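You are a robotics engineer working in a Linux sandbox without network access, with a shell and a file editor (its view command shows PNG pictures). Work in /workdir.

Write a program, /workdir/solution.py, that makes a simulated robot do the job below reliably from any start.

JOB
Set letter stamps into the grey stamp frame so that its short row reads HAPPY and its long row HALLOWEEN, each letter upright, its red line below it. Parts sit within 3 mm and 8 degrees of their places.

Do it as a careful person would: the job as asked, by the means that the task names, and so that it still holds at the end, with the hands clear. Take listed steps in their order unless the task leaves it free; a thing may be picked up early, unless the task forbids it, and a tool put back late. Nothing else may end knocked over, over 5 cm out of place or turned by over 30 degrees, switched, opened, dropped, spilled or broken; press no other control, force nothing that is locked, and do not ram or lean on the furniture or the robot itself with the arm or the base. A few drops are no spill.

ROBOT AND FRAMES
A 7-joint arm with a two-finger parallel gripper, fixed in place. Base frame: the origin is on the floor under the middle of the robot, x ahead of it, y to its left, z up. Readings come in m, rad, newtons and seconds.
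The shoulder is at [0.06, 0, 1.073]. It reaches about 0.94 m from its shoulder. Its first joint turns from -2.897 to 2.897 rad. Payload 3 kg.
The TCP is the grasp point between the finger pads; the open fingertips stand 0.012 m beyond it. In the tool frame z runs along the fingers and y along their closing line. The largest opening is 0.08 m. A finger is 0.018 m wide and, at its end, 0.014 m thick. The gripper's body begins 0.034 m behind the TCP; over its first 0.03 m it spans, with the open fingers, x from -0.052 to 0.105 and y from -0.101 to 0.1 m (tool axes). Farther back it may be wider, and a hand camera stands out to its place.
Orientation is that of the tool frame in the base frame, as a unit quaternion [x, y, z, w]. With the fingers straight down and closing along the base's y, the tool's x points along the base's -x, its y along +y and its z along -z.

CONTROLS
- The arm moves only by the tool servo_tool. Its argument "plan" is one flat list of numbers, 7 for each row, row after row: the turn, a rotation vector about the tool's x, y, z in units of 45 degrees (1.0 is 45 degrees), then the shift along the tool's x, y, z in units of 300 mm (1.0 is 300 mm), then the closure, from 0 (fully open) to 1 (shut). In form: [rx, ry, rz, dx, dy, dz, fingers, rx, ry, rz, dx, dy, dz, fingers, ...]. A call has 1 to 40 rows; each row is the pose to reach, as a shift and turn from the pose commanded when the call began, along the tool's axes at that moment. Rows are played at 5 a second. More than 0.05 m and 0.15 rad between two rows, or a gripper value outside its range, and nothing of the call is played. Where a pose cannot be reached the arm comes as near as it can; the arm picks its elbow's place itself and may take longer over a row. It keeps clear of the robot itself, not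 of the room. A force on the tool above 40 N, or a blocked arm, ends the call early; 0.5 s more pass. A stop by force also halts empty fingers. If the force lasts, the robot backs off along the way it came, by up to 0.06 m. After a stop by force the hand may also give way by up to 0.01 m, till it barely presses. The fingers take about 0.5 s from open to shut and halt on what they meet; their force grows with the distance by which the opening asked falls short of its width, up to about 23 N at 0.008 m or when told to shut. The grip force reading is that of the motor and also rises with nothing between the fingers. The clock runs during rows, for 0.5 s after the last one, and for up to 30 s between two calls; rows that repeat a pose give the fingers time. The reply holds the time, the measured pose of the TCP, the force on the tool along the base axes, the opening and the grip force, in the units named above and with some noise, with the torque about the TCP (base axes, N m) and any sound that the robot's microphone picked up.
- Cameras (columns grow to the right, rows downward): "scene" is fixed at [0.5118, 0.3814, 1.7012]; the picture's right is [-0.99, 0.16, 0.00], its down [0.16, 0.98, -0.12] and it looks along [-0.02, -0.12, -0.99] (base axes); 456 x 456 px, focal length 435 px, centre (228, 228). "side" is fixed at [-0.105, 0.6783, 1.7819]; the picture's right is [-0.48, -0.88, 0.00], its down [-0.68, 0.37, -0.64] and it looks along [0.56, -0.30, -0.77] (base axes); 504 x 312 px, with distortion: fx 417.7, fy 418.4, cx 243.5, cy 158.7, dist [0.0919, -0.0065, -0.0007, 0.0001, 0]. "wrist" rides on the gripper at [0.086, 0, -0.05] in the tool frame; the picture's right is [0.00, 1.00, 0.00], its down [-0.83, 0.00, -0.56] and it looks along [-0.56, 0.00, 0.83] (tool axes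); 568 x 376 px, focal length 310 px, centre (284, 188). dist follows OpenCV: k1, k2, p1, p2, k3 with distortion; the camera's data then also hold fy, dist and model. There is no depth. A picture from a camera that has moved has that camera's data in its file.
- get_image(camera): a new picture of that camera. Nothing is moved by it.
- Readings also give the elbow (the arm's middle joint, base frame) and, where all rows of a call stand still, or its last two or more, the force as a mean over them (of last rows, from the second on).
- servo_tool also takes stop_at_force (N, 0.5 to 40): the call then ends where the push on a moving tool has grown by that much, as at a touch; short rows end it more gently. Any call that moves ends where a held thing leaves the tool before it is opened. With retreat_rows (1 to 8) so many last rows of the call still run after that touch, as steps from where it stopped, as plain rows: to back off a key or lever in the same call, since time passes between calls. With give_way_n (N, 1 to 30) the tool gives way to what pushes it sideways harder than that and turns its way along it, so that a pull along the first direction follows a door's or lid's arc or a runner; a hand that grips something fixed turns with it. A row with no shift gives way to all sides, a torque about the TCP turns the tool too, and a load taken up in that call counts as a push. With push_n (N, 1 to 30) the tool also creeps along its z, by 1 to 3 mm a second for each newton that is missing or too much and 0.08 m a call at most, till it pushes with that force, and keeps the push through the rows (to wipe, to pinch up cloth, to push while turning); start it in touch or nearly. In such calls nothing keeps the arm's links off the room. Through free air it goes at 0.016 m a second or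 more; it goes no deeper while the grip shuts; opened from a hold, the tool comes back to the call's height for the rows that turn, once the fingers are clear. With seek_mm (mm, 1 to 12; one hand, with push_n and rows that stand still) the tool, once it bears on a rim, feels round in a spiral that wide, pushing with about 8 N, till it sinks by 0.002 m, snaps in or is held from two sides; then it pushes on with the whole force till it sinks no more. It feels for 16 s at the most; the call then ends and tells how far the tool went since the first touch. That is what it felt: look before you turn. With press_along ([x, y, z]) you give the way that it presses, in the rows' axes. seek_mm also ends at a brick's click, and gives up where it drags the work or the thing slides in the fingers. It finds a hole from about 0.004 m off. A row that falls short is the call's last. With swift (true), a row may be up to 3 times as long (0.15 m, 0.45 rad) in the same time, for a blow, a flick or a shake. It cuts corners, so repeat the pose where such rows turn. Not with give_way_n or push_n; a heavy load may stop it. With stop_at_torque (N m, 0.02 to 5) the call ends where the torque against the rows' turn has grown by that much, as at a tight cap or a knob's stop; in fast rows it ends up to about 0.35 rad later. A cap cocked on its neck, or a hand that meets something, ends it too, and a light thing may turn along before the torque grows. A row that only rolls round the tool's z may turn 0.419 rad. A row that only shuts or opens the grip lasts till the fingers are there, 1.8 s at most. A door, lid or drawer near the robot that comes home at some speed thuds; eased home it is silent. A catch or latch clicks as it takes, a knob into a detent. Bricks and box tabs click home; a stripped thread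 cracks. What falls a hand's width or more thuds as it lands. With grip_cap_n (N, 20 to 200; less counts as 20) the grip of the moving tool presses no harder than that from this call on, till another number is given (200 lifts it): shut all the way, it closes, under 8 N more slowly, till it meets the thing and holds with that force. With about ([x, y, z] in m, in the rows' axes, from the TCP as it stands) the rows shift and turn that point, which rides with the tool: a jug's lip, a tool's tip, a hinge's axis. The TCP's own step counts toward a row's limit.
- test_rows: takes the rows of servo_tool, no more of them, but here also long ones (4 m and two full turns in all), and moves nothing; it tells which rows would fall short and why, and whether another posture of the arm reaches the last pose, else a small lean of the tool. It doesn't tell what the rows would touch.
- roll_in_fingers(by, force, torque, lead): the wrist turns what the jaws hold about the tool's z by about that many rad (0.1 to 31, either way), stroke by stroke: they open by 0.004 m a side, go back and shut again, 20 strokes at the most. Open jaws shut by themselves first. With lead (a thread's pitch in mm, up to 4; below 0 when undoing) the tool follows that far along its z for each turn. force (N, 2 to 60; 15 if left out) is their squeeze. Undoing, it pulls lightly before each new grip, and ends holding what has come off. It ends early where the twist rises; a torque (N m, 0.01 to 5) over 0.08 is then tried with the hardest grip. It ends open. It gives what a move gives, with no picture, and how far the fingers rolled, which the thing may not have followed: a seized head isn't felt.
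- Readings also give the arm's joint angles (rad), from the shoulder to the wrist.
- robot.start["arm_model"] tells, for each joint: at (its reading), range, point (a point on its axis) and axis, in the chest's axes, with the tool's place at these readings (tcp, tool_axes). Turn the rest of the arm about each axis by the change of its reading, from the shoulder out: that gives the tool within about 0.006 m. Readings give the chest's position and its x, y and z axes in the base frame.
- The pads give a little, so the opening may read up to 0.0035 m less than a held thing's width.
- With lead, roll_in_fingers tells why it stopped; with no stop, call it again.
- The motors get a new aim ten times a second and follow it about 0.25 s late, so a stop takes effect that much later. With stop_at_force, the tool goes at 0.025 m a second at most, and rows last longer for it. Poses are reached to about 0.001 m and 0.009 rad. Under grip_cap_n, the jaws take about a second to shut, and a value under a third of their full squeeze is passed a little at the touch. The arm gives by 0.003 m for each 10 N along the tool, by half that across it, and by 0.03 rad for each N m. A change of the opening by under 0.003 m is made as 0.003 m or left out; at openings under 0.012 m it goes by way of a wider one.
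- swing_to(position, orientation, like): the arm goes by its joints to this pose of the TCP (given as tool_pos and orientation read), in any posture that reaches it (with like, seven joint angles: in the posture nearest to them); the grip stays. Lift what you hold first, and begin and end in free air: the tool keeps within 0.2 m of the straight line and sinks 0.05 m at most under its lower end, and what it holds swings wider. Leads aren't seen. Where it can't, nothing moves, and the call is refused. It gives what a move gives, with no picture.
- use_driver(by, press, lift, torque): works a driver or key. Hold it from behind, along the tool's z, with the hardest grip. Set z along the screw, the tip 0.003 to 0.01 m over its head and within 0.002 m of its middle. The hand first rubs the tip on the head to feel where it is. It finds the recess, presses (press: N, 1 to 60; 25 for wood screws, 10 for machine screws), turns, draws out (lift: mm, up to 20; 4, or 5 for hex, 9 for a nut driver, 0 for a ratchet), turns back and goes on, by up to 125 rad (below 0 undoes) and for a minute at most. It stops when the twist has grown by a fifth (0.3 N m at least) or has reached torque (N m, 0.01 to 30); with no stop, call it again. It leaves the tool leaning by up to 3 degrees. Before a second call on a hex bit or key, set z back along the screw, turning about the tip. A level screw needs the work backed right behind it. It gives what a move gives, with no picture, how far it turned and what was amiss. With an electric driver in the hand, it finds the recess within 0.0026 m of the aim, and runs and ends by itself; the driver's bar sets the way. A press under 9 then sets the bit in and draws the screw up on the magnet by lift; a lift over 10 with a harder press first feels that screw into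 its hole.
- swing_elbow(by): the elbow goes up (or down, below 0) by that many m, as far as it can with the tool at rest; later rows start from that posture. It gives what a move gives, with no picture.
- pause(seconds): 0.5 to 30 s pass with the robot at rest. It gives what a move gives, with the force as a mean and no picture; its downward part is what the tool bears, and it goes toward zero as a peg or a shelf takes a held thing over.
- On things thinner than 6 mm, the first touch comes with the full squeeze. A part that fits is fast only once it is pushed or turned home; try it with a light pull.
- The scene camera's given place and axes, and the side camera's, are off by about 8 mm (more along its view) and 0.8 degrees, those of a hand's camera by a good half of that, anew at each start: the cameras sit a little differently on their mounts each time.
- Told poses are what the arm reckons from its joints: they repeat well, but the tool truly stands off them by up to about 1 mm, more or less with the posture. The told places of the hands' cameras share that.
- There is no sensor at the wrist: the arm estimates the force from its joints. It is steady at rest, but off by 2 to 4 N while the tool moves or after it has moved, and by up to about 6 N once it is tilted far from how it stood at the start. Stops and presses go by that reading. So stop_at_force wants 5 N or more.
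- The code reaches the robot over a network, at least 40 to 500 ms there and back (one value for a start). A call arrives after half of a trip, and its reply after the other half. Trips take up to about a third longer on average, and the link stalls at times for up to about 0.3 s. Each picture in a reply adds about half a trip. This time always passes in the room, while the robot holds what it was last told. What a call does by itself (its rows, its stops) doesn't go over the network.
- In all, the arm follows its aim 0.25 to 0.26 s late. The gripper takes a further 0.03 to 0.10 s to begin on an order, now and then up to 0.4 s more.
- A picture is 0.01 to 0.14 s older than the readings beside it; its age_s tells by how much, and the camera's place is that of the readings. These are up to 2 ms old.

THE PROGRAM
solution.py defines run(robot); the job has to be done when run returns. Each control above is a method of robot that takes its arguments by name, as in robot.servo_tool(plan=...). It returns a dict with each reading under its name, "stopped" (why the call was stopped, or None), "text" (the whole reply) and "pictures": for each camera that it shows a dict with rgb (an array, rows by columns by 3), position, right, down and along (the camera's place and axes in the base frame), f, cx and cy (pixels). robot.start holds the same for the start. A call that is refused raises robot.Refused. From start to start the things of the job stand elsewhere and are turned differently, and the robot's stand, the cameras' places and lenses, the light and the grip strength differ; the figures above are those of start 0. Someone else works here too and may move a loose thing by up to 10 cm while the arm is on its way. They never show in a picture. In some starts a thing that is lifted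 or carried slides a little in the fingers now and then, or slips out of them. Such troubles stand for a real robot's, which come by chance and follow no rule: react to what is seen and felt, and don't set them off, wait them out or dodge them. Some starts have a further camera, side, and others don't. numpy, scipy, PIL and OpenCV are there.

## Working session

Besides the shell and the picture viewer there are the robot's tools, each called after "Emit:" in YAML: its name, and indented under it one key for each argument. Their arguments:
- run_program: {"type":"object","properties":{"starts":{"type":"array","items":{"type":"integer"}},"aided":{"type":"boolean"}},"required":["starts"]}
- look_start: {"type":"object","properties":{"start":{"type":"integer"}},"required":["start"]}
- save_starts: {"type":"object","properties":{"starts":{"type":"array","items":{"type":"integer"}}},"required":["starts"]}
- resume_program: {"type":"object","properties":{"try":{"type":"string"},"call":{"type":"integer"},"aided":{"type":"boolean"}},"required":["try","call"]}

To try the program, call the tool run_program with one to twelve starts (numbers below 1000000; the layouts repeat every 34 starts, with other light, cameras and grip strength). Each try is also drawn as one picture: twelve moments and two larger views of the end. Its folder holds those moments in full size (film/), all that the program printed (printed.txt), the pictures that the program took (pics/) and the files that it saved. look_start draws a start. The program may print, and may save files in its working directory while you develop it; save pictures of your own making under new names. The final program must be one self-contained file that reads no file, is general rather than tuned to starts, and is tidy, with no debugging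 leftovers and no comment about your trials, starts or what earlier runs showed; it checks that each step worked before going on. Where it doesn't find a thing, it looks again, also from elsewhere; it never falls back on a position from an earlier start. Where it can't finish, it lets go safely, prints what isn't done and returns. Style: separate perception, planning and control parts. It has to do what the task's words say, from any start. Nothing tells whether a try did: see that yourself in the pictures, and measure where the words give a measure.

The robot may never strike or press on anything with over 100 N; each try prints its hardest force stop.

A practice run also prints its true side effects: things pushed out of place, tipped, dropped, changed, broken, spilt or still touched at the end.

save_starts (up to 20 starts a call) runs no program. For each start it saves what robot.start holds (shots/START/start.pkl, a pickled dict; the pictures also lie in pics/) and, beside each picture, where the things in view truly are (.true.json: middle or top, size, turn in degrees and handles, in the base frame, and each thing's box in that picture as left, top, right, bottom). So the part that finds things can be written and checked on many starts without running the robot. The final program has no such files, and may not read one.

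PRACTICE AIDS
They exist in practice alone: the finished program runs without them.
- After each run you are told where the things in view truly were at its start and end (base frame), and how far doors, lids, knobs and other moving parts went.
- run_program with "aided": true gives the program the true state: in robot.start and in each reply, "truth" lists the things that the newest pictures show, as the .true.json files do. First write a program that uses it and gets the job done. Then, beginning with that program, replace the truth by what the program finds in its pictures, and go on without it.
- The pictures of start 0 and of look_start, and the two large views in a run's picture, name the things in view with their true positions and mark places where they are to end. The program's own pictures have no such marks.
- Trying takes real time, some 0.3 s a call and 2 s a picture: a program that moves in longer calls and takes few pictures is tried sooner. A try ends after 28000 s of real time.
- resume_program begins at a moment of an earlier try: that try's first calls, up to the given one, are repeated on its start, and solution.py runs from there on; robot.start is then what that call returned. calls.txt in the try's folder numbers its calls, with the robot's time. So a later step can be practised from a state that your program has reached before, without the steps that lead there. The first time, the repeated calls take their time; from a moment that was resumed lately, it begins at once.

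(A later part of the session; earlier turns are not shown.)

```bash
cd /workdir && cat src/a_common.py src/b_view.py src/c_plates.py
```

```text
"""Sets letter stamps into the stamp frame so that it reads HAPPY / HALLOWEEN.

Parts: shapes and geometry, perception, planning, control, and the job that ties them together.
Lengths are in metres, angles in radians, and poses are 4 x 4 matrices in the base frame.
"""
from contextlib import contextmanager
from dataclasses import dataclass
from functools import cached_property, lru_cache
from itertools import chain, islice, product

import cv2
import numpy as np
from numpy.linalg import inv, norm
from scipy import ndimage
from scipy.optimize import least_squares
from scipy.spatial.transform import Rotation

# ======================================================================================
# Shapes and geometry
# ======================================================================================

SHORT_WORD, LONG_WORD = "HAPPY", "HALLOWEEN"
TEXT = SHORT_WORD + LONG_WORD

MM = 0.001
DEG = np.pi / 180
UP = np.array([0.0, 0.0, 1.0])

# A stamp is a cube (the head) on a narrower shank. Its own frame has the origin in the middle
# of the head, z towards the printed face and y towards the top of the letter.
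HEAD = 20 * MM
SHANK_WIDTH = 14 * MM
SHANK_LENGTH = 15 * MM
FOOT = HEAD / 2 + SHANK_LENGTH
SOCKET_WIDTH = 14.8 * MM
STAMP_BOXES = np.array([[[0, 0, 0], [HEAD, HEAD, HEAD]],
                        [[0, 0, -HEAD - SHANK_LENGTH], [SHANK_WIDTH, SHANK_WIDTH, SHANK_LENGTH]]]) / 2
STAMP_CORNERS = np.array([centre + half * signs for centre, half in STAMP_BOXES
                          for signs in product((-1, 1), repeat=3)])


@dataclass(frozen=True, eq=False)
class PlateShape:
    """A slab with sockets. Its own frame has the origin in the middle of its top."""
    half: np.ndarray
    height: float
    sockets: np.ndarray


def socket_row(count, pitch, y):
    return [[(i - (count - 1) / 2) * pitch, y, 0.0] for i in range(count)]


FRAME = PlateShape(np.array([135, 52]) * MM, 16 * MM,
                   np.array(socket_row(len(SHORT_WORD), 27, 28)
                            + socket_row(len(LONG_WORD), 27, -20)) * MM)
RACK = PlateShape(np.array([73, 73]) * MM, 22 * MM,
                  np.vstack([socket_row(3, 47, y) for y in (-47, 0, 47)]) * MM)


def make_pose(position=(0, 0, 0), rotation=None):
    pose = np.eye(4)
    pose[:3, 3] = position
    if rotation is not None:
        pose[:3, :3] = rotation
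    return pose


def turn(axis, angle):
    """Rotation matrix about the axis 'x', 'y' or 'z'."""
    i, j = {"x": (1, 2), "y": (2, 0), "z": (0, 1)}[axis]
    matrix = np.eye(3)
    matrix[i, i] = matrix[j, j] = np.cos(angle)
    matrix[j, i] = np.sin(angle)
    matrix[i, j] = -matrix[j, i]
    return matrix


def level_pose(position, yaw):
    return make_pose(position, turn("z", yaw))


def small_motion(vector):
    """Pose from a shift and a rotation vector."""
    return make_pose(vector[:3], cv2.Rodrigues(np.array(vector[3:6], float))[0])


def motion_vector(pose):
    return np.r_[pose[:3, 3], Rotation.from_matrix(pose[:3, :3]).as_rotvec()]


def place(pose):
    return pose[:3, 3]


def yaw_of(pose):
    return np.arctan2(pose[1, 0], pose[0, 0])


def shifted(pose, shift):
    return make_pose(place(pose) + shift, pose[:3, :3])


def aligned(pose, index):
    """The pose turned as little as possible to have one of its axes along the given base axis."""
    axis = pose[:3, np.abs(pose[index, :3]).argmax()]
    pivot = np.cross(axis, np.eye(3)[index]) * np.sign(axis[index])
    swing = Rotation.from_rotvec(pivot * np.arcsin(norm(pivot)) / (norm(pivot) + 1e-12))
    return make_pose(place(pose), swing.as_matrix() @ pose[:3, :3])


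def transform(pose, points):
    return np.asarray(points) @ pose[:3, :3].T + place(pose)


def wrap(angle, middle=0.0):
    return (angle - middle + np.pi) % (2 * np.pi) - np.pi + middle


def flat_distance(a, b):
    return norm((np.asarray(a) - b)[..., :2], axis=-1)


def lattice(*spans):
    return np.array(list(product(*spans)), float)


def box_distance(points, half):
    """Signed distance from points to a box about the origin."""
    excess = np.abs(points) - half
    return norm(np.maximum(excess, 0), axis=-1) + np.minimum(excess.max(axis=-1), 0)


@dataclass(eq=False)
class Plate:
    shape: PlateShape
    pose: np.ndarray

    @property
    def sockets(self):
        return transform(self.pose, self.shape.sockets)

    def outside(self, points):
        """How far points are beyond the plate's outline, seen from above."""
        return box_distance(transform(inv(self.pose), points)[..., :2], self.shape.half)


# ======================================================================================
# Perception: cameras and edges
# ======================================================================================

def told_pose(picture):
    axes = np.array([picture["right"], picture["down"], picture["along"]], float).T
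    left, _, right = np.linalg.svd(axes)
    return make_pose(picture["position"], left @ right)


def blurred(image, sigma):
    return cv2.GaussianBlur(image, (0, 0), sigma)


def disc(radius):
    return cv2.getStructuringElement(cv2.MORPH_ELLIPSE, (2 * int(round(radius)) + 1,) * 2)


def sample(image, pixels, interpolation=cv2.INTER_LINEAR):
    """Values of an image at an array of (column, row); zero outside it."""
    flat = np.asarray(pixels, np.float32).reshape(-1, 2)
    width = min(len(flat), 4096)
    rows = np.pad(flat, ((0, -len(flat) % width), (0, 0))).reshape(-1, width, 2)
    values = cv2.remap(image, rows, None, interpolation).reshape(-1, *image.shape[2:])
    return values[:len(flat)].reshape(np.shape(pixels)[:-1] + image.shape[2:])


def peaks(score, floor, radius, count):
    """(row, column) of the strongest local maxima."""
    cells = np.argwhere((score >= cv2.dilate(score, disc(radius))) & (score > floor))
    cells, found = cells[np.argsort(-score[tuple(cells.T)])], []
    while len(cells) and len(found) < count:
        found.append(tuple(cells[0]))
        cells = cells[norm(cells - cells[0], axis=1) > radius]
    return found


class Grid:
    """A raster on the x-y plane of a pose, centred on it: columns run along x, rows along y."""

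    def __init__(self, pose, half, cell):
        self.pose, self.cell = pose, cell
        self.middle = np.round(np.broadcast_to(half, 2) / cell).astype(int)
        self.size = tuple(2 * self.middle + 1)

    def point(self, row, column):
        x, y = (column - self.middle[0]) * self.cell, (row - self.middle[1]) * self.cell
        return transform(self.pose, np.stack([x, y, np.zeros_like(x)], axis=-1))

    def pixel(self, points):
        return transform(inv(self.pose), points)[..., :2] / self.cell + self.middle

    @cached_property
    def points(self):
        return self.point(*np.indices(self.size[::-1]))


class View:
    """A picture with its camera. `correction` leads from the told camera pose to the true one."""

    def __init__(self, picture, told, correction):
        self.rgb = np.asarray(picture["rgb"], np.float32)
        self.told, self.correction = told, correction
        self.lens = np.array([[picture["f"], 0, picture["cx"] - 0.5],
                              [0, picture["f"], picture["cy"] - 0.5], [0, 0, 1]])
        self.clear = np.zeros(self.rgb.shape[:2], np.float32)
        self.clear[2:-2, 2:-2] = 1

    @property
    def pose(self):
        return self.told @ self.correction

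    @cached_property
    def log(self):
        """Log colour, in which a shadow is a mere offset."""
        return np.log(self.rgb + 12)

    @cached_property
    def smooth(self):
        return blurred(self.rgb, 0.6)

    @cached_property
    def edge_field(self):
        """Sharp edges as vectors up to 1 long, at twice the angle of their normals."""
        detail = blurred(self.log, 0.9) - blurred(self.log, 3.5)
        dy, dx = np.gradient(detail, axis=(0, 1))
        tensor = blurred(np.dstack([(dx * dx - dy * dy).mean(axis=2), (2 * dx * dy).mean(axis=2),
                                    (dx * dx + dy * dy).mean(axis=2)]), 1.0)
        return tensor[..., :2] / (cv2.dilate(tensor[..., 2], disc(3))[..., None] + 1e-4)

    def project(self, points):
        rays = transform(inv(self.pose), points) @ self.lens.T
        return rays[..., :2] / np.maximum(rays[..., 2:], 1e-3)

    def at_height(self, point, z):
        """The point at height z on the line of sight through `point`."""
        eye = place(self.pose)
        return eye + (point - eye) * (z - eye[2]) / (point[2] - eye[2])

    def sees(self, points):
        return sample(self.clear, self.project(points)) > 0.99

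    def shows_well(self, point):
        """Whether a stamp's face at this point could be read."""
        around = point + lattice((-HEAD, HEAD), (-HEAD, HEAD), [0])
        return self.sees(around).all() and self.resolution(make_pose(point)).min() > 1.1

    def hide(self, corners, margin):
        """Marks what lies behind a convex body as unseen."""
        hull = cv2.convexHull(np.round(self.project(corners)).clip(-9999, 9999).astype(np.int32))
        cv2.fillConvexPoly(self.clear, hull, 0)
        cv2.polylines(self.clear, [hull], True, 0, 2 * margin + 1)

    def resolution(self, pose):
        """Pixels per millimetre across lines along the pose's y and x axes."""
        pixels = self.project(transform(pose, [[0, 0, 0], [MM, 0, 0], [0, MM, 0]]))
        steps = pixels[1:] - pixels[0]
        return abs(np.linalg.det(steps)) / (norm(steps, axis=1)[::-1] + 1e-9)

    def rectify(self, image, grid):
        to_camera = (inv(self.pose) @ grid.pose)[:3, [0, 1, 3]]
        to_plane = np.diag([grid.cell, grid.cell, 1.0])
        to_plane[:2, 2] = -grid.middle * grid.cell
        return cv2.warpPerspective(image, self.lens @ to_camera @ to_plane, grid.size,
                                   flags=cv2.INTER_LINEAR | cv2.WARP_INVERSE_MAP)

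    def edge_pixels(self, points, directions):
        """Pixels and picture normals of points on straight edges."""
        pixels = self.project(points)
        along = self.project(points + MM * directions) - pixels
        along /= norm(along, axis=-1, keepdims=True) + 1e-9
        return pixels, along[..., ::-1] * [1, -1]


def triangulate(sightings):
    """Where the lines of sight of several (view, point) meet."""
    across, targets = [], []
    for view, point in sightings:
        sight = point - place(view.pose)
        across.append(np.eye(3) - np.outer(sight, sight) / (sight @ sight))
        targets.append(across[-1] @ point)
    return np.linalg.solve(sum(across) + 1e-3 * np.eye(3), sum(targets) + 1e-3 * sightings[0][1])


class EdgeMatch:
    """For points on a model's edges, the nearest strong edges in a view within `reach` pixels."""

    def __init__(self, view, pose, points, directions, reach):
        pixels, normals = view.edge_pixels(transform(pose, points), directions @ pose[:3, :3].T)
        steps = np.arange(-reach - 0.75, reach + 0.76, 0.25)
        lines = pixels[:, None] + normals[:, None] * steps[:, None]
        along = normals[:, None, ::-1] * [1, -1]
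        colour = sum(sample(view.smooth, lines + k * along, cv2.INTER_CUBIC)
                     for k in (-1.5, 0, 1.5)) / 3
        steps = steps[3:-3]
        level = colour.mean(axis=(1, 2))[:, None] + 12
        contrast = norm(colour[:, 6:] - colour[:, :-6], axis=2) / level
        best = np.argmax(contrast * np.exp(-0.5 * (steps / reach) ** 2), axis=1)
        strength = contrast[np.arange(len(best)), best]
        weight = np.maximum(contrast - 0.6 * strength[:, None], 0)
        weight *= np.abs(steps - steps[best, None]) < 1.6
        offset = (weight * steps).sum(axis=1) / (weight.sum(axis=1) + 1e-9)
        self.visible = sample(view.clear, lines[:, [0, -1]]).min(axis=1) > 0.99
        self.found = self.visible & (strength > 0.06)
        self.view, self.points, self.normals = view, points[self.found], normals[self.found]
        self.pixels = (pixels + normals * offset[:, None])[self.found]

    def errors(self, pose):
        pixels = self.view.project(transform(pose, self.points))
        return ((pixels - self.pixels) * self.normals).sum(axis=1)

    def agreeing(self, pose, tolerance=0.8):
        """Which of the model's points lie on a picture edge."""
        agree = self.found.copy()
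        agree[self.found] = np.abs(self.errors(pose)) < tolerance
        return agree


def softened(errors, scale):
    """Residuals whose squares add up to a Cauchy loss."""
    return np.sign(errors) * np.sqrt(np.log1p((errors / scale) ** 2))


def solve(residuals, count):
    """Least squares from zero for `count` unknowns of the order of a thousandth."""
    def in_thousandths(x):
        return residuals(x * 1e-3)
    return least_squares(in_thousandths, np.zeros(count), ftol=1e-4, max_nfev=20).x * 1e-3


# ======================================================================================
# Perception: the frame and the racks
# ======================================================================================

def masked_correlation(image, valid, template, weight):
    """Normalised correlation over the valid pixels, lowered where much is unseen."""
    def total(picture, kernel):
        return cv2.filter2D(picture, -1, kernel, borderType=cv2.BORDER_CONSTANT)
    weight = weight / weight.sum()
    seen = np.maximum(total(valid, weight), 1e-3)
    mean_i = total(image * valid, weight) / seen
    mean_t = total(valid, template * weight) / seen
    spread_i = total(image * image * valid, weight) / seen - mean_i ** 2
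    spread_t = mean_t - mean_t ** 2
    shared = total(image * valid, template * weight) / seen - mean_i * mean_t
    score = shared / np.sqrt((np.maximum(spread_i, 0) + 2e-3) * np.maximum(spread_t, 0.05))
    return score * np.clip(seen / 0.5, 0, 1)


def plate_cue(view, shape):
    """A picture that is high on such a plate: the frame is grey, the racks reddish."""
    red, green, blue = np.moveaxis(view.log, 2, 0)
    return blue - red if shape is FRAME else (red - green) - 0.5 * (green - blue)


@lru_cache
def plate_template(shape, cell):
    points = Grid(np.eye(4), shape.half + 14 * MM, cell).points
    inside = box_distance(points[..., :2], shape.half) < 0
    to_socket = np.abs(points[:, :, None] - shape.sockets).max(axis=3).min(axis=2)
    if shape is FRAME:
        template, weight = inside & (to_socket > SOCKET_WIDTH / 2), 1 + (to_socket < HEAD / 2)
    else:
        template, weight = inside, to_socket > 0.8 * HEAD
    return template.astype(np.float32), weight.astype(np.float32)


def search_plates(view, shape, centre, half, yaws, cell, count=1):
    """The best places for a level plate within `half` of `centre`, as (score, Plate)."""
    cue, found = plate_cue(view, shape), []
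    pixels_per_cell = view.resolution(make_pose(centre)).mean() * cell / MM
    cue = blurred(cue, max(0.4 * pixels_per_cell, 0.3))
    for yaw in yaws:
        grid = Grid(level_pose(centre, yaw), shape.half + 14 * MM + half, cell)
        valid = (view.rectify(view.clear, grid) > 0.99).astype(np.float32)
        score = masked_correlation(view.rectify(cue, grid), valid, *plate_template(shape, cell))
        found += [(score[peak], Plate(shape, level_pose(grid.point(*peak), yaw)))
                  for peak in peaks(score, 0.2, 5, count)]
    best = []
    for score, plate in sorted(found, key=lambda entry: -entry[0]):
        if all(other.outside(place(plate.pose)) > shape.half.min() * 0.8 for _, other in best):
            best.append((score, plate))
    return best[:count]


def search_plate_near(view, plate, half):
    """The best (score, Plate) close to an expected plate."""
    yaws = yaw_of(plate.pose) + np.arange(-6, 6.1, 1.5) * DEG
    found = search_plates(view, plate.shape, place(plate.pose), half, yaws, 1.5 * MM)
    return found[0] if found else (0.0, plate)


def plates_in_overview(view, shape, heights, count, least_score):
    """Plates anywhere in a wide view, with their tops at one of the heights, best first."""
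    yaws = np.arange(0, 360 if shape is FRAME else 90, 10) * DEG
    rough = []
    for z in heights:
        centre = view.at_height(transform(view.pose, UP), z)
        rough += search_plates(view, shape, centre, 0.5, yaws, 6 * MM, count)
    rough.sort(key=lambda entry: -entry[0])
    fine = [search_plate_near(view, plate, 15 * MM) for _, plate in rough[:count]]
    fine.sort(key=lambda entry: -entry[0])
    return [plate for score, plate in fine if score > least_score]


def rectangle_edges(centre, half, fractions_x, fractions_y):
    """Rows of (point, direction) along the sides of a level rectangle."""
    x, y = centre[:2]
    return ([[x + f * half[0], y + side * half[1], 0, 1, 0, 0]
             for side in (-1, 1) for f in fractions_x]
            + [[x + side * half[0], y + f * half[1], 0, 0, 1, 0]
               for side in (-1, 1) for f in fractions_y])


@lru_cache
def frame_edges():
    rows = rectangle_edges((0, 0), FRAME.half, np.linspace(-0.96, 0.96, 36),
                           np.linspace(-0.9, 0.9, 16))
    for socket in FRAME.sockets:
        rows += rectangle_edges(socket, [SOCKET_WIDTH / 2] * 2, (-0.55, 0, 0.55), (-0.55, 0, 0.55))
    return np.hsplit(np.array(rows, float), 2)


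def fit_frame(view, pose, slack=3 * MM):
    """Refines the frame's pose on its edges. Gives the pose and the share of edges that agree."""
    def moved(x):
        return pose @ level_pose(x[:3], x[3])
    change = np.zeros(4)
    widest = max(2.5, view.resolution(pose).max() * slack / MM)
    for reach in (widest, max(widest / 2, 2.5), 2.5):
        match = EdgeMatch(view, moved(change), *frame_edges(), reach)
        change += solve(lambda x: np.r_[softened(match.errors(moved(change + x)), reach / 5),
                                        (change + x) / [slack, slack, slack, 10 * slack]], 4)
    agree, crosswise = match.agreeing(moved(change)), frame_edges()[1][:, 1] > 0
    share = min(agree[part].sum() / max(match.visible[part].sum(), 12)
                for part in (crosswise, ~crosswise))
    return moved(change), share


def frame_in_overview(view, rough):
    return fit_frame(view, fit_frame(view, rough, 12 * MM)[0], 12 * MM)[0]


def frame_near(view, expected, half):
    """The frame's pose within `half` of the expected one in a view from close by, or None."""
    yaws = yaw_of(expected) + np.arange(-48, 49, 8) * DEG
    for _, plate in search_plates(view, FRAME, place(expected), half, yaws, 4 * MM):
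        pose = search_plate_near(view, plate, 10 * MM)[1].pose
        pose, share = fit_frame(view, fit_frame(view, pose, 8 * MM)[0])
        if share > 0.3:
            return pose
    return None


def calibrate_camera(views, poses):
    """The hand camera's correction and the frame's pose, from the frame as seen in each view."""
    matches = [EdgeMatch(view, pose, *frame_edges(), 4) for view, pose in zip(views, poses)]

    def apply(x):
        for view in views:
            view.correction = small_motion(x[:6])
        return poses[0] @ level_pose(x[6:9], x[9])

    def residuals(x, scale):
        frame = apply(x)
        errors = np.concatenate([match.errors(frame) for match in matches])
        return np.r_[softened(errors, scale) * scale, x[:6] / 0.005]
    state = np.zeros(10)
    for scale in (30, 2):
        state += solve(lambda x: residuals(state + x, scale), 10)
    for reach in (4, 2.5):
        matches = [EdgeMatch(view, apply(state), *frame_edges(), reach) for view in views]
        state += solve(lambda x: residuals(state + x, reach / 4), 10)
    return small_motion(state[:6]), apply(state)
```

```bash
cd /workdir && cat src/e_stamps.py src/f_overview.py src/g_bench.py src/h_kin.py
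```

```text
# ======================================================================================
# Perception: stamps by their edges, fallen over or in the hand
# ======================================================================================

EDGE_ROUNDING = 0.25 * MM
STAMP_EDGES = np.array([
    [*(centre + (half - EDGE_ROUNDING) * np.insert(signs, axis, fraction)), *np.eye(3)[axis]]
    for (centre, half), axis in product(STAMP_BOXES, range(3))
    for signs in product((-1.0, 1.0), repeat=2)
    for fraction in np.linspace(-0.7, 0.7, round(half[axis] / (2.2 * MM)))])


def visible_edges(view, pose):
    """Points and directions along those edges of a stamp that it doesn't hide itself."""
    points, directions = np.hsplit(STAMP_EDGES, 2)
    sight = transform(inv(pose), place(view.pose)) - points
    sight /= norm(sight, axis=1, keepdims=True)
    rays = points + sight * np.array([0.5, 2, 4, 7, 11, 16, 22])[:, None, None] * MM
    gaps = [box_distance(rays - centre, half) for centre, half in STAMP_BOXES]
    free = np.min(gaps, axis=(0, 1)) > -EDGE_ROUNDING
    return points[free], directions[free]


def search_stamp(views, trials, step):
    """Of trials (rotation, positions `step` apart), the pose whose edges the views show best."""
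    middle = make_pose(trials[0][1].mean(axis=0))
    scores = np.zeros((len(trials), len(trials[0][1])))
    for view in views:
        sigma = max(0.4 * step / MM * view.resolution(middle).max(), 0.5)
        edges = blurred(view.edge_field * view.clear[..., None], sigma)
        to_camera = view.lens @ inv(view.pose)[:3]
        for (rotation, positions), score in zip(trials, scores):
            points, directions = visible_edges(view, make_pose(place(middle), rotation))
            points, directions = points @ rotation.T, directions @ rotation.T
            x, y = view.edge_pixels(place(middle) + points, directions)[1].T
            rays = (transform(to_camera, positions).astype(np.float32)[:, None]
                    + (points @ to_camera[:, :3].T).astype(np.float32))
            found = sample(edges, rays[..., :2] / rays[..., 2:]).reshape(len(positions), -1)
            score += found @ np.column_stack([x * x - y * y, 2 * x * y]).ravel() / len(points)
    trial, position = np.unravel_index(scores.argmax(), scores.shape)
    return make_pose(trials[trial][1][position], trials[trial][0])


def fit_stamp(views, pose, axes, slack):
    """Refines a stamp's pose, with this slack along and about the axes. Gives it and its fit."""
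    def moved(x):
        pivot = make_pose(place(pose), axes)
        return pivot @ small_motion(x) @ inv(pivot) @ pose

    def residuals(x):
        errors = np.concatenate([match.errors(moved(change + x)) for match in matches])
        return np.r_[softened(errors, reach / 4), (change + x) / slack]
    change = np.zeros(6)
    for reach in (4, 3, 2.5):
        matches = [EdgeMatch(view, moved(change), *visible_edges(view, moved(change)), reach)
                   for view in views]
        change = change + solve(residuals, 6)
    agreeing = sum(match.agreeing(moved(change), 1.0).sum() for match in matches)
    visible = sum(match.visible.sum() for match in matches)
    return moved(change), agreeing / max(visible, 30 * len(views))


def find_fallen(views, centre, half, ground, tilts):
    """The pose of a stamp that rests on the ground with its shank at one of the tilts, or None."""
    spots = centre * [1, 1, 0] + lattice(*[np.arange(-half, half, 2 * MM)] * 2, [0])
    trials = []
    for tilt in tilts:
        for yaw in range(0, 360 if tilt < 90 else 90, 10):
            rotation = turn("z", yaw * DEG) @ turn("y", (90 + tilt) * DEG)
            corners = STAMP_CORNERS @ rotation.T
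            heights = (ground(spots[:, None] + corners) - corners[:, 2]).max(axis=1)
            trials.append((rotation, spots + heights[:, None] * UP))
    pose = search_stamp(views, trials, 2 * MM)
    positions = place(pose) + lattice(range(-3, 4), range(-3, 4), range(-4, 5)) * MM
    trials = [(turn("z", yaw) @ pose[:3, :3] @ turn("y", tilt), positions)
              for yaw, tilt in lattice((-4, 0, 4), range(-12, 13, 6)) * DEG]
    pose, fit = fit_stamp(views, search_stamp(views, trials, MM), np.eye(3),
                          np.array([3, 3, 3, 40, 40, 100]) * 1e-3)
    flat = aligned(pose, 2)
    if norm(flat[:3, :3] - pose[:3, :3]) < 0.2:
        pose = flat
    return pose if fit > 0.52 else None


def surface_points(view, pose):
    """The points of a stamp, in its own frame, that the pixels of a view show."""
    corners = view.project(transform(pose, STAMP_CORNERS))
    (left, top), (right, bottom) = corners.min(axis=0) - 2, corners.max(axis=0) + 2
    pixels = lattice(np.arange(left, right), np.arange(top, bottom), [1])
    pixels = pixels[sample(cv2.erode(view.clear, disc(1)), pixels[:, :2]) > 0.99]
    camera = inv(pose) @ view.pose
    rays = pixels @ (camera[:3, :3] @ inv(view.lens)).T
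    depths = np.full(len(rays), np.inf)
    for centre, half in STAMP_BOXES:
        walls = [(centre + side * (half + 0.3 * MM) - place(camera)) / rays for side in (-1, 1)]
        enter, leave = np.min(walls, axis=0).max(axis=1), np.max(walls, axis=0).min(axis=1)
        depths = np.where(enter < leave, np.minimum(depths, enter), depths)
    hits = np.isfinite(depths)
    return place(camera) + rays[hits] * depths[hits, None]


class HoldTracker:
    """Follows a stamp in the fingers by its looks at the moment when they shut on it."""

    def __init__(self, view, tool, expected):
        slack = np.array([0.3, 0.6, 0.3, 1, 2, 2]) * 1e-3
        pose = fit_stamp([view], tool @ expected, tool[:3, :3], slack)[0]
        self.first_hold = inv(tool) @ pose
        self.points = surface_points(view, pose)
        self.pixels, self.edge_field = view.project(transform(pose, self.points)), view.edge_field

    def slid(self, slide):
        """The hold after a slide along the tool's x and z and a turn between the pads."""
        return make_pose(place(self.first_hold) + [slide[0], 0, slide[1]],
                         turn("y", slide[2]) @ self.first_hold[:3, :3])

    def best_slide(self, view, tool, slides, sigma, every):
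        """Of the slides, the one that explains the view best, and its mismatch."""
        known = sample(blurred(self.edge_field, sigma), self.pixels[::every])
        poses = view.lens @ (inv(view.pose) @ tool)[:3] @ np.array(list(map(self.slid, slides)))
        rays = self.points[::every] @ poses[..., :3].transpose(0, 2, 1) + poses[:, None, :, 3]
        found = sample(blurred(view.edge_field, sigma), rays[..., :2] / rays[..., 2:])
        mismatches = 1 - np.tensordot(found, known) / (norm(found, axis=(1, 2)) * norm(known) + 1e-9)
        return slides[mismatches.argmin()], mismatches.min()

    def measure(self, view, tool):
        """The stamp's pose in the tool frame, by the simplest slide that explains the view."""
        unit = np.array([MM, MM, 4 * DEG])
        still = self.best_slide(view, tool, np.zeros((1, 3)), 0.6, 1)
        downward = np.outer(np.arange(-4, 14, 0.1), [-tool[2, 0], -tool[2, 2], 0]) * unit
        sunk = self.best_slide(view, tool, downward, 0.6, 1)
        free = self.best_slide(view, tool, lattice(range(-8, 9), range(-4, 14), range(-9, 10)) * unit,
                               2.0, 11)
        for step in (0.6, 0.3, 0.15, 0.08):
            nearby = lattice(*[range(-2, 3)] * 3) * unit * step
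            free = self.best_slide(view, tool, free[0] + nearby, 0.6, 1)
        return next(self.slid(slide) for slide, mismatch in (still, sunk, free)
                    if mismatch < free[1] + 0.08)


# ======================================================================================
# Perception: the whole table, from the scene camera
# ======================================================================================

CLUTTER_HEIGHTS = (50 * MM, 85 * MM)    # assumed for unknown things, at their rims and within


class Overview:
    """What a wide view tells about the table that the frame lies on."""

    def __init__(self, view, frame):
        self.view, self.frame = view, frame
        self.grid = Grid(shifted(frame.pose, -UP * FRAME.height), (0.75, 0.55), 2 * MM)
        beside_frame = np.abs(frame.outside(self.grid.points) - 45 * MM) < 30 * MM
        wood = np.median(view.rectify(view.log, self.grid)[beside_frame], axis=0)
        difference = blurred(view.log, 0.7) - wood
        light = difference.mean(axis=2)
        self.wooden = (norm(difference - light[..., None], axis=2) < 0.16) * view.clear
        even = cv2.morphologyEx(light, cv2.MORPH_GRADIENT, disc(1)) < 0.11
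        self.like_table = self.wooden * even * (light > -0.45)
        regions = ndimage.label(self.depth_in(self.flat(self.like_table) > 0.5) > 5 * MM)[0]
        shares = np.bincount(regions[beside_frame], minlength=regions.max() + 1)
        main = (shares[regions] > 0.05 * beside_frame.sum()) & (regions > 0)
        self.bare = self.depth_in(~main) <= 5 * MM

    def flat(self, image, height=0.0):
        """The image on the grid, for what is at that height over the table."""
        lifted = Grid(shifted(self.grid.pose, UP * height), self.grid.middle * self.grid.cell,
                      self.grid.cell)
        return self.view.rectify(image, lifted)

    def depth_in(self, mask):
        """For each cell, the distance to the nearest one that is not in the mask."""
        return cv2.distanceTransform(mask.astype(np.uint8), cv2.DIST_L2, 5) * self.grid.cell

    def at(self, layer, points):
        return sample(layer, self.grid.pixel(points).clip(0, 2 * self.grid.middle))

    @cached_property
    def openness(self):
        """How far the bare table reaches round each cell, specks aside."""
        return self.depth_in(blurred(self.bare.astype(np.float32), 2) > 0.6)

    @cached_property
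    def racks(self):
        found = plates_in_overview(self.view, RACK, [self.grid.pose[2, 3] + RACK.height], 5, 0.48)
        return [rack for rack in found
                if self.view.rectify(self.wooden, Grid(rack.pose, RACK.half, 5 * MM)).mean() > 0.5
                and self.at(self.from_front, rack.sockets).min() > 0
                and self.frame.outside(rack.sockets).min() > 0]

    @cached_property
    def from_front(self):
        """How far each cell is behind the table's edge that faces the robot."""
        hull = cv2.convexHull(cv2.findNonZero(self.bare.astype(np.uint8)))
        corners = self.grid.point(*cv2.approxPolyDP(hull, 4, True)[:, 0, ::-1].T)
        inward = np.cross(UP, np.roll(corners, -1, axis=0) - corners)
        front = np.argmax(((corners - SHOULDER) * inward).sum(axis=1))
        distance = (self.grid.points - corners[front]) @ inward[front] / norm(inward[front])
        return distance.astype(np.float32)

    @cached_property
    def from_plates(self):
        return np.min([plate.outside(self.grid.points) for plate in [self.frame, *self.racks]], 0)

    @cached_property
    def from_clutter(self):
        """Signed distance from what is unseen, or too bulky for a stamp and not a plate."""
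        other = (self.from_front > 8 * MM) & (self.from_plates > 12 * MM) & ~self.bare
        core = self.depth_in(other) > 25 * MM
        foreign = self.flat(self.wooden) + self.flat(self.wooden, CLUTTER_HEIGHTS[0]) < 0.5
        other = core | (other & foreign & (self.depth_in(~core) < 35 * MM))
        other = self.depth_in(self.depth_in(~other) < 12 * MM) > 12 * MM
        return self.depth_in(~other) - self.depth_in(other)

    @cached_property
    def leads(self):
        """Places of small things on the table, the most distinct first."""
        small = ~self.bare & (self.from_front > 8 * MM) & (self.from_plates > 10 * MM)
        small &= (self.from_clutter > 4 * MM) & (blurred(self.flat(self.wooden), 3) > 0.4)
        size = blurred(self.depth_in(small), 2)
        return [self.view.at_height(self.grid.point(*peak), self.grid.pose[2, 3] + HEAD)
                for peak in peaks(size, 4 * MM, 10, 40)]


# ======================================================================================
# Perception: what is known about the table and the things on it
# ======================================================================================

@dataclass(eq=False)
class Stamp:
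    pose: np.ndarray
    letter: str = ""        # not known while the stamp lies fallen
    margin: float = 0.0     # how clearly the letter was read

    @property
    def top(self):
        return transform(self.pose, UP * HEAD / 2)


class Bench:
    def __init__(self, frame_pose):
        self.frame = Plate(FRAME, frame_pose)
        self.z = frame_pose[2, 3] - FRAME.height
        self.overview = None
        self.stamps = []
        self.failed_grasps = []

    @property
    def plates(self):
        return [self.frame, *self.overview.racks]

    def slot_pose(self, slot):
        """Where the stamp for the letter TEXT[slot] belongs."""
        return self.frame.pose @ make_pose(FRAME.sockets[slot] + UP * HEAD / 2)

    def slot_of(self, stamp):
        """The slot in which a stamp sits as it should, or None."""
        slot = int(flat_distance(self.frame.sockets, place(stamp.pose)).argmin())
        error = motion_vector(inv(self.slot_pose(slot)) @ stamp.pose)
        fits = norm(error[:3]) < 3 * MM and norm(error[3:]) < 7 * DEG
        return slot if fits and stamp.letter == TEXT[slot] else None

    def open_slots(self):
        return sorted(set(range(len(TEXT))) - set(map(self.slot_of, self.stamps)))

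    def loose_stamps(self):
        return [stamp for stamp in self.stamps if self.slot_of(stamp) is None]

    def missing(self):
        """How many of the stamps that the words need are not accounted for."""
        letters = [stamp.letter for stamp in self.stamps]
        lacking = sum(max(TEXT.count(letter) - letters.count(letter), 0) for letter in set(TEXT))
        return lacking - letters.count("")

    def stamps_near(self, point, radius):
        return [stamp for stamp in self.stamps if flat_distance(place(stamp.pose), point) < radius]

    def failures_at(self, pose):
        return [tool for tool in self.failed_grasps if norm(place(tool) - place(pose)) < HEAD]

    def hopeless(self, pose):
        """Whether it is no use to try again for a stamp there."""
        return len(self.failures_at(pose)) >= 8

    def forget(self, stamps):
        self.stamps = [stamp for stamp in self.stamps if stamp not in stamps]

    def move_frame(self, pose):
        for stamp in self.stamps:
            if self.frame.outside(place(stamp.pose)) < 0:
                stamp.pose = pose @ inv(self.frame.pose) @ stamp.pose
        self.frame = Plate(FRAME, pose)

    def ground(self, points):
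        """The height of the table or plate under each point."""
        return self.z + np.max([(plate.outside(points) < 0) * plate.shape.height
                                for plate in self.plates], axis=0)

    def standing_pose(self, view, face):
        """The pose of the stamp with this face, taken to stand on the ground or in a socket."""
        top = place(face.pose)
        ground = self.ground(top)
        for z in (ground + HEAD + SHANK_LENGTH, ground + HEAD):
            if abs(z - top[2]) < 7 * MM:
                top = view.at_height(top, z)
        return level_pose(top - UP * HEAD / 2, yaw_of(face.pose))

    def note_faces(self, view, centre, half):
        """Records the standing stamps that a view shows round `centre`, and gives them."""
        seen = []
        for face in find_faces(view, np.r_[centre[:2], self.z + 2 * HEAD], half):
            if face.resolution < 0.85:
                continue
            pose = self.standing_pose(view, face)
            known = self.stamps_near(place(pose), 0.75 * HEAD)
            stamp = known[0] if known else Stamp(pose)
            if face.margin > min(stamp.margin, 2):
                stamp.letter, stamp.margin = face.letter, face.margin
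            stamp.pose = pose
            self.forget(known)
            self.stamps.append(stamp)
            seen.append(stamp)
        return seen

    def hide_stamps(self, view):
        for stamp in self.stamps:
            corners = transform(stamp.pose, STAMP_CORNERS)
            if transform(inv(view.pose), corners)[:, 2].min() > 10 * MM:
                view.hide(corners, 2)


# ======================================================================================
# Planning: what the arm can reach and how it gets there
# ======================================================================================

SHOULDER = np.array([0.06, 0.0, 1.073])
ARM_LENGTH = 0.7175         # shoulder to wrist, all but stretched
WRIST_OFFSET = 0.088        # from the wrist to the tool's axis
WRIST_TO_TCP = 0.207        # along the tool's axis
TWIST_RANGE = np.array([-112, 202]) * DEG
FULL_OPENING = 80 * MM
FINGERTIP = 12 * MM         # beyond the TCP
FINGERS_DOWN = np.diag([-1.0, 1.0, -1.0])


def tool_pose(position, heading, lean=0.0):
    """The camera looks towards `heading`; a positive lean swings the fingertips that way too."""
    return make_pose(position, turn("z", heading) @ turn("y", -lean) @ FINGERS_DOWN)


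def heading_of(tool):
    return np.arctan2(-tool[0, 1], tool[1, 1])


def lean_of(tool):
    return np.arctan2(-tool[2, 0], -tool[2, 2])


def azimuth_of(point):
    return np.arctan2(point[1] - SHOULDER[1], point[0] - SHOULDER[0])


def around_shoulder(azimuth, radius, z):
    return np.array([SHOULDER[0] + radius * np.cos(azimuth),
                     SHOULDER[1] + radius * np.sin(azimuth), z])


def twist_of(tool):
    return wrap(heading_of(tool) - azimuth_of(place(tool)), TWIST_RANGE.mean())


def spare_reach(tool):
    x, y, z = transform(inv(tool), SHOULDER)
    return ARM_LENGTH - np.hypot(np.hypot(x, y) - WRIST_OFFSET, z + WRIST_TO_TCP)


def within_reach(tool, margin=0.0):
    radius, twist = flat_distance(place(tool), SHOULDER), twist_of(tool)
    outward_lean = lean_of(tool) * np.cos(twist)
    return (spare_reach(tool) > margin and radius > 0.3 and TWIST_RANGE[0] < twist < TWIST_RANGE[1]
            and outward_lean < np.interp(radius, [0.35, 0.6, 0.85], [25, 42, 70]) * DEG)


def route(start, goal, stride=0.04):
    """Poses from start to goal on an arc round the shoulder, unwinding the wrist as needed."""
    def coordinates(tool):
        return np.array([azimuth_of(place(tool)), flat_distance(place(tool), SHOULDER), tool[2, 3],
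                         twist_of(tool), lean_of(tool)])

    def pose_at(azimuth, radius, z, twist, lean):
        tool = tool_pose(around_shoulder(azimuth, radius, z), azimuth + twist, lean)
        radius += 1.2 * min(spare_reach(tool), 0)
        return make_pose(around_shoulder(azimuth, radius, z), tool[:3, :3])
    first, last = coordinates(start), coordinates(goal)
    azimuth, radius, z, twist, lean = last - first
    length = norm([azimuth * max(first[1], last[1]), radius, z])
    count = int(max(length / stride, np.hypot(azimuth + twist, lean) / 0.135)) + 1
    return [pose_at(*values) for values in np.linspace(first, last, count + 1)[1:-1]] + [goal]


def raised(tool, z):
    return shifted(tool, UP * max(z - tool[2, 3], 0))


def aiming_pose(mount, target, heading, lean, distance):
    """The tool pose that has the target in the hand camera's picture, well above the fingers."""
    tool = tool_pose((0, 0, 0), heading, lean)
    return shifted(tool, target - transform(tool @ mount, np.array([0, -0.2, 1]) * distance))
```

```bash
cd /workdir && cat src/i_room.py src/j_plan.py src/m_control.py; cat summ.py
```

```text
# ======================================================================================
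# Planning: keeping clear of things
# ======================================================================================

PASSING_HEIGHT = 54 * MM    # of the hand's or its load's lowest point, over the table
FINGER_PROFILE = [(12, 14), (4, 15), (-4, 18), (-12, 21), (-24, 26)]    # (z, thickness) in mm
HAND_BODY = np.vstack([lattice(np.linspace(-32, 32, 6), np.linspace(-101, 101, 15), [-34]),
                       lattice([-54], np.linspace(-60, 60, 9), [-46]),
                       *[lattice([x], np.linspace(-26, 26, 5), [z])
                         for x, z in ((48, -34), (64, -34), (80, -34), (93, -48), (105, -62))]]) * MM


@lru_cache
def finger_points(opening):
    return np.array([[x * MM, side * (opening / 2 + share * thickness * MM), z * MM]
                     for side, x, share in product((-1, 1), (-9, -3, 3, 9), (0, 0.5, 1))
                     for z, thickness in FINGER_PROFILE])


def hand_points(tool, opening, hold=None):
    """Points on the undersides of the fingers, hand, camera and wrist, and of a held stamp."""
    inward = transform(inv(tool), SHOULDER) * [1, 1, 0]
    inward /= norm(inward)
    axle = np.outer(np.linspace(-0.08, 0.08, 9), np.cross(UP, inward))
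    wrist = transform(tool, inward * WRIST_OFFSET - UP * WRIST_TO_TCP + axle) - UP * 0.06
    load = [] if hold is None else [transform(hold, STAMP_CORNERS)]
    return np.vstack([transform(tool, np.vstack([finger_points(opening), HAND_BODY, *load])), wrist])


class Obstacles:
    """The things on the bench as boxes, leaving out the stamp that is to be handled."""

    def __init__(self, bench, handled=None):
        self.bench = bench
        boxes = [(plate.pose, plate.shape.half, 0.0, plate.shape.height) for plate in bench.plates]
        boxes += [(stamp.pose, [HEAD / 2] * 2, HEAD / 2, HEAD + SHANK_LENGTH)
                  for stamp in bench.stamps if stamp is not handled]
        self.to_boxes = np.array([inv(pose @ make_pose(UP * (top - height / 2)))[:3]
                                  for pose, _, top, height in boxes])
        self.halves = np.array([[*half, height / 2] for _, half, _, height in boxes])

    def gap(self, points):
        """The least distance of the points from the plates and stamps."""
        local = np.tensordot(points, self.to_boxes[..., :3], (1, 2)) + self.to_boxes[..., 3]
        return box_distance(local, self.halves).min()

    def clutter_gap(self, points):
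        """The least distance of the points from unknown things, whose heights are a guess."""
        beside = self.bench.overview.at(self.bench.overview.from_clutter, points)
        heights = np.interp(-beside, (15 * MM, 60 * MM), CLUTTER_HEIGHTS)
        return np.maximum(beside, points[:, 2] - self.bench.z - heights).min()

    def tightness(self, tool, opening, hold=None):
        """A cost for a pose near things: 0 with room to spare, infinite where it can't be taken."""
        if not within_reach(tool):
            return np.inf
        points = hand_points(tool, opening, hold)
        gap = self.gap(points)
        if gap < 0.7 * MM or points[:, 2].min() < self.bench.z + 1.8 * MM:
            return np.inf
        return (1.5 * max(1 - gap / (5 * MM), 0) + max(1 - self.clutter_gap(points) / (4 * MM), 0)
                + max(1 - spare_reach(tool) / (8 * MM), 0))

    def passable(self, tool, opening, hold=None):
        points = hand_points(tool, opening, hold)
        return (points[:, 2].min() >= self.bench.z + PASSING_HEIGHT
                and min(self.gap(points), self.clutter_gap(points)) > 10 * MM)

    def above(self, tool, opening, hold=None):
        """The lowest pose straight over this one at which the hand may move sideways."""
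        poses = [shifted(tool, UP * lift) for lift in np.arange(0, 0.2, 4 * MM)]
        return next((pose for pose in poses if self.passable(pose, opening, hold)), poses[-1])

    def passage(self, start, goal, opening, hold=None):
        """Poses that lead up, across as low as is safe, and down."""
        ends = [self.above(pose, opening, hold) for pose in (start, goal)]
        for z in min(end[2, 3] for end in ends) + np.arange(0, 0.15, 10 * MM):
            up, over = (raised(end, z) for end in ends)
            across = route(up, over)
            if all(self.passable(shifted(pose, UP * MM), opening, hold) for pose in across):
                break
        return [*route(start, up, 0.03), up, *across, over, *route(over, goal, 0.02)]


# ======================================================================================
# Planning: where to look from, how to grasp and where to put down
# ======================================================================================

LEAN_RANGE = np.array([-63, 39]) * DEG    # in which a stamp can be put on the table
RELEASE_OPENING = 36 * MM
SLOT_OPENING = 26 * MM


def plan_views(bench, mount, target, distance, like, count=1):
    """Poses that show the target: first one much like the pose `like`, then from other sides."""
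    def effort(tool):
        return 0.25 * abs(twist_of(tool) - twist_of(like)) + abs(lean_of(tool) - lean_of(like))

    def novelty(tool):
        return min([norm(place(tool @ mount) - place(other @ mount)) for other in chosen] + [0.11])
    obstacles, chosen = Obstacles(bench), []
    heading = azimuth_of(target) + twist_of(like)
    options = [aiming_pose(mount, target, heading + twist, lean, distance)
               for twist, lean in lattice(range(0, 360, 20), (-36, -24, -12, 0, 12)) * DEG]
    options = [tool for tool in options
               if within_reach(tool, 6 * MM) and obstacles.passable(tool, FULL_OPENING)]
    while options and len(chosen) < count:
        chosen.append(min(options, key=lambda tool: effort(tool) - 30 * novelty(tool)))
    return chosen


def search_raster(bench):
    """Places that cover the table within reach, from the frame outward."""
    overview = bench.overview
    offsets = sorted(lattice(range(-5, 6), range(-3, 4), [0]) * 0.1, key=lambda p: norm(p * [1, 2, 0]))
    return [point for point in transform(bench.frame.pose, offsets)
            if flat_distance(point, SHOULDER) < 0.92 and overview.at(overview.from_front, point) > 0
            and overview.at(overview.from_clutter, point) > -0.08]


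@dataclass
class Grasp:
    tool: np.ndarray
    opening: float
    hold: np.ndarray    # the stamp's pose in the tool frame, once the fingers have shut
    cost: float


def squared(hold):
    """A stamp's pose in the tool frame after the pads have centred it and laid it flat."""
    return aligned(shifted(hold, [0, -hold[1, 3], 0]), 1)


def upright_lean(hold):
    """The tool's lean at which the held stamp is upright."""
    return np.arctan2(-hold[0, 2], -hold[2, 2])


def resting_lean(hold):
    """The best lean at which to put a held stamp down, and a cost that is 0 if it then stands."""
    tilts = np.arange(-180, 180, 2)
    leans = wrap(upright_lean(hold) + tilts * DEG)
    down = np.array([np.sin(leans), np.zeros_like(leans), np.cos(leans)])
    hand = np.vstack([finger_points(RELEASE_OPENING), HAND_BODY])
    clearance = (transform(hold, STAMP_CORNERS) @ down).max(axis=0) - (hand @ down).max(axis=0)
    quarters = np.round(tilts / 90)
    costs = (2.5 * np.abs(quarters) + np.interp(np.abs(tilts - 90 * quarters), (0, 6, 8, 45), (0, 1, 3, 7))
             + np.where(clearance < 2.5 * MM, 20 - clearance / MM, 0))
    costs[(leans < LEAN_RANGE[0]) | (leans > LEAN_RANGE[1])] = np.inf
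    return leans[costs.argmin()], costs.min()


def suits_slot(hold):
    """Whether the fingers would come beside the row, and the camera over its empty end."""
    return hold[1, 1] < -0.99 and abs(upright_lean(hold)) < 22 * DEG and hold[2, 3] > 3 * MM


def grasp_directions(bench, stamp):
    """(cost, tool pose at the head's middle, width) of the ways to take a stamp by its head."""
    free_standing = stamp.letter and bench.ground(place(stamp.pose)) == bench.z
    skews = (0, -10, 10, -20, 20, -30, 30) if free_standing else (0,)
    for axis in (*stamp.pose[:3, :2].T, *-stamp.pose[:3, :2].T):
        if abs(axis[2]) > 0.7:
            continue
        for lean, skew in lattice(range(-50, 36, 5), skews) * DEG:
            tool = tool_pose(place(stamp.pose), np.arctan2(-axis[0], axis[1]) + skew, lean)
            yield 1.5 * abs(lean) + 5 * abs(skew), tool, HEAD * (np.cos(skew) + abs(np.sin(skew)))


def likeness(tool, other):
    """2 for the same pose, 1 for the same direction alone, 0 for quite another direction."""
    alike = max(1 - norm(tool[:3, :3] - other[:3, :3]) / 0.5, 0)
    return alike * (1 + (norm(place(tool) - place(other)) < 3 * MM))


def plan_grasp(bench, stamp, for_slot):
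    """The best Grasp, or None. It favours a direct way to the slot, else standing the stamp up."""
    if bench.hopeless(stamp.pose):
        return None
    obstacles, best = Obstacles(bench, stamp), None
    options = [(cost + 0.1 * (abs(x) + z - 6) + 0.04 * (10 - play),
                centred @ make_pose([x * MM, 0, -z * MM]), width + play * MM)
               for cost, centred, width in grasp_directions(bench, stamp)
               for x, z, play in product((0, -4, 4), (6, 8, 11, 13), (10, 5))]
    for cost, tool, opening in sorted(options, key=lambda option: option[0]):
        limit = best.cost if best else 20
        if cost >= limit or not within_reach(tool):
            continue
        hold = squared(inv(tool) @ stamp.pose)
        cost += sum(1.2 * likeness(tool, failed) for failed in bench.failures_at(stamp.pose))
        if not (for_slot and suits_slot(hold)):
            cost += 1.2 + resting_lean(hold)[1]
        if cost < limit:
            cost += obstacles.tightness(tool, opening)
        if cost < limit:
            best = Grasp(tool, opening, hold, cost)
    return best


def choose_stamp(bench, slot):
    """The stamp to handle next for a slot: one in its way, its own, a fallen one, or a neighbour."""
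    def wanted(stamp):
        return stamp.letter == TEXT[slot]
    loose = [stamp for stamp in bench.loose_stamps() if stamp.letter in TEXT]
    in_the_way = [stamp for stamp in loose if bench.frame.outside(place(stamp.pose)) < 0
                  or flat_distance(place(stamp.pose), bench.frame.sockets[slot]) < 2 * HEAD]
    due = in_the_way or list(filter(wanted, loose)) or [s for s in loose if not s.letter]
    neighbours = [other for stamp in due for other in bench.stamps_near(stamp.top, 2.5 * HEAD)
                  if other.letter in TEXT and other not in due]
    for stamps in (due, neighbours):
        plans = [(stamp, plan_grasp(bench, stamp, wanted(stamp))) for stamp in stamps]
        plans = [(stamp, grasp) for stamp, grasp in plans if grasp]
        if plans:
            return min(plans, key=lambda plan: plan[1].cost)
    return None, None


def resting_pose(bench, hold, spot, heading):
    """The tool pose at which the held stamp rests on the table with its head over the spot."""
    tool = tool_pose((0, 0, 0), heading, resting_lean(hold)[0])
    lowest = transform(tool @ hold, STAMP_CORNERS)[:, 2].min()
    return shifted(tool, np.r_[spot[:2] - place(tool @ hold)[:2], bench.z - lowest])


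def plan_rests(bench, hold, start):
    """Open places (spot, heading) to put a held stamp where it is easy to take again, best first."""
    obstacles, overview = Obstacles(bench), bench.overview
    room = np.minimum(overview.openness, overview.from_front - 25 * MM)[::12, ::12]
    spots = overview.grid.points[::12, ::12][room > 25 * MM]
    costs = (flat_distance(spots, place(start)) + flat_distance(spots, place(bench.frame.pose))
             - 8 * np.minimum(room[room > 25 * MM], 55 * MM))
    twists = sorted(np.array([-90, 0, 90, 180]) * DEG, key=lambda t: abs(t - twist_of(start)))
    for spot in spots[np.argsort(costs)]:
        if not 0.38 < flat_distance(spot, SHOULDER) < 0.77 or obstacles.gap(spot[None]) < 30 * MM:
            continue
        for heading in azimuth_of(spot) + np.array(twists):
            tool = resting_pose(bench, hold, spot, heading)
            poses = [tool]
            if (tool @ hold)[2, 2] < 0.7:
                shank = -(tool @ hold)[:3, 2]
                poses.append(tool_pose(spot + UP * HEAD, np.arctan2(shank[1], shank[0]), 30 * DEG))
            if all(obstacles.tightness(pose, RELEASE_OPENING) == 0 for pose in poses):
                yield spot, heading
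                break


# ======================================================================================
# Control
# ======================================================================================

MOST_ROWS = 40
TOUCH_FORCE = 6.0


class Setback(Exception):
    """A step didn't go as planned, and the job has to take stock before it goes on."""


class Arm:
    """The robot's controls in terms of poses and openings."""

    def __init__(self, robot):
        self.robot = robot
        self.reading = robot.start
        self.aim = self.pose    # the pose that the arm was last told to take
        self.asked_opening = self.opening
        self.told_mount = inv(self.pose) @ told_pose(self.picture("wrist"))
        self.corrections = {"wrist": np.eye(4), "scene": np.eye(4)}

    @property
    def pose(self):
        rotation = Rotation.from_quat(self.reading["orientation"]).as_matrix()
        return make_pose(self.reading["tool_pos"], rotation)

    @property
    def opening(self):
        return self.reading["opening"]

    @property
    def mount(self):
        """The hand camera's pose in the tool frame."""
        return self.told_mount @ self.corrections["wrist"]

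    @property
    def contorted(self):
        """Whether the elbow has drifted so far aside that joints may run into their ends."""
        wrist = transform(self.aim, -UP * WRIST_TO_TCP)
        return abs(self.reading["joint angles"][0] - azimuth_of(wrist)) > 50 * DEG

    def picture(self, camera):
        return self.robot.get_image(camera=camera)["pictures"][camera]

    def view(self, camera):
        picture = self.picture(camera)
        told = self.pose @ self.told_mount if camera == "wrist" else told_pose(picture)
        return View(picture, told, self.corrections[camera])

    def hide_fingers(self, view):
        for side in (-1, 1):
            finger = [[x, side * (self.opening / 2 + y), z] for x in (-10 * MM, 10 * MM)
                      for y, z in np.array([[0, 12], [15, 12], [0, -12], [28, -40]]) * MM]
            view.hide(transform(self.pose, finger), 4)
        return view

    def look(self):
        return self.hide_fingers(self.view("wrist"))

    def rows(self, poses):
        closure = np.clip(1 - self.asked_opening / FULL_OPENING, 0, 1)
        rows, turned = [], np.zeros(3)
        for pose in poses:
            shift, short_way = np.split(motion_vector(inv(self.aim) @ pose), 2)
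            long_way = short_way * (1 - 2 * np.pi / (norm(short_way) + 1e-12))
            turned = min(short_way, long_way, key=lambda way: norm(way - turned))
            rows.append([*turned / (45 * DEG), *shift / 0.3, closure])
        return np.ravel(rows).tolist()

    def can_reach(self, goal):
        poses = route(self.aim, goal)[::-2][:MOST_ROWS][::-1]
        try:
            reply = self.robot.test_rows(plan=self.rows(poses))
        except self.robot.Refused:
            return False
        return "row" not in str(reply.get("would fall short", ""))

    def follow(self, poses, **options):
        """Goes through the poses. Tells whether it arrived without a stop."""
        for first in range(0, len(poses), MOST_ROWS):
            part = poses[first:first + MOST_ROWS]
            try:
                self.reading = self.robot.servo_tool(plan=self.rows(part), **options)
            except self.robot.Refused as refusal:
                raise Setback(f"a move was refused ({refusal})") from refusal
            miss = motion_vector(inv(part[-1]) @ self.pose)
            if self.reading["stopped"] or norm(miss[:3]) > 6 * MM or norm(miss[3:]) > 3 * DEG:
                self.aim = self.pose
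                return False
            self.aim = part[-1]
        return True

    def move(self, poses):
        """Like follow, to a pose in free air, where the reading shows what the arm aims at."""
        arrived = self.follow(poses)
        # A small miss is mostly friction in the joints, which the next move doesn't inherit.
        miss = motion_vector(inv(self.aim) @ self.pose)
        self.aim = self.aim @ small_motion(miss * np.clip(norm(miss[:3]) / (1.5 * MM), 0.3, 1))
        return arrived

    def swing(self, goal):
        """Goes to a pose high over the table, ending with the elbow on top."""
        try:
            self.reading = self.robot.swing_to(
                position=place(goal).tolist(),
                orientation=Rotation.from_matrix(goal[:3, :3]).as_quat().tolist(),
                like=[azimuth_of(place(goal)), 0.0, 0.0, 2.2, 0.0, 0.9, -twist_of(goal)])
            self.aim = self.pose
        except self.robot.Refused:
            self.move(route(self.aim, goal))

    def lower(self, goal, touches=(0.0,), force=TOUCH_FORCE):
        """Feels its way down to the goal, slowly near the heights over it where it may touch.

        Gives the height over the goal at which it ended.
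        """
        height = self.aim[2, 3] - goal[2, 3]
        poses = route(self.aim, shifted(goal, UP * height), 4 * MM)
        poses.append(poses[-1])
        while height > 0:
            near = any(-2 * MM < height - touch < 6 * MM for touch in touches)
            height = max(height - (1.5 if near else 4) * MM, 0)
            poses.append(shifted(goal, UP * height))
        self.follow(poses, stop_at_force=force)
        return self.pose[2, 3] - goal[2, 3]

    def rise(self, height):
        goal = shifted(self.aim, UP * height)
        outward = (place(goal) - SHOULDER) * [1, 1, 0]
        self.move(route(self.aim, shifted(goal, 2 * min(spare_reach(goal), 0) * outward), 0.02))

    def grip(self, opening):
        self.asked_opening = opening
        self.follow([self.aim] * 3)


import sys,glob,re
for d in sorted(glob.glob('runs/%s_start*'%sys.argv[1]),key=lambda d:int(d.split('start')[1])):
    L=open(d+'/trace.txt').read().split('\n')
    low=[l for l in L if 'lower ->' in l]
    rim=sum(1 for l in low if 11<float(l.split("'")[1])<19)
    print('==',d,'takes',sum('take slot' in l for l in L),'rim',rim,'setdown',sum('set_down ->' in l for l in L),'examine',sum('examine ->' in l for l in L),'slid',sum('SLID' in l for l in L),L[-2].split('}')[-1],L[-2].split(' times')[0])
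    k=[l for l in L if re.search('REPLY|MISS|REFUSED|TEST|find_frame |Traceback|Error',l) and 'held thing left' not in l]
    for l in k[:4]: print('   ',l[:200])
```

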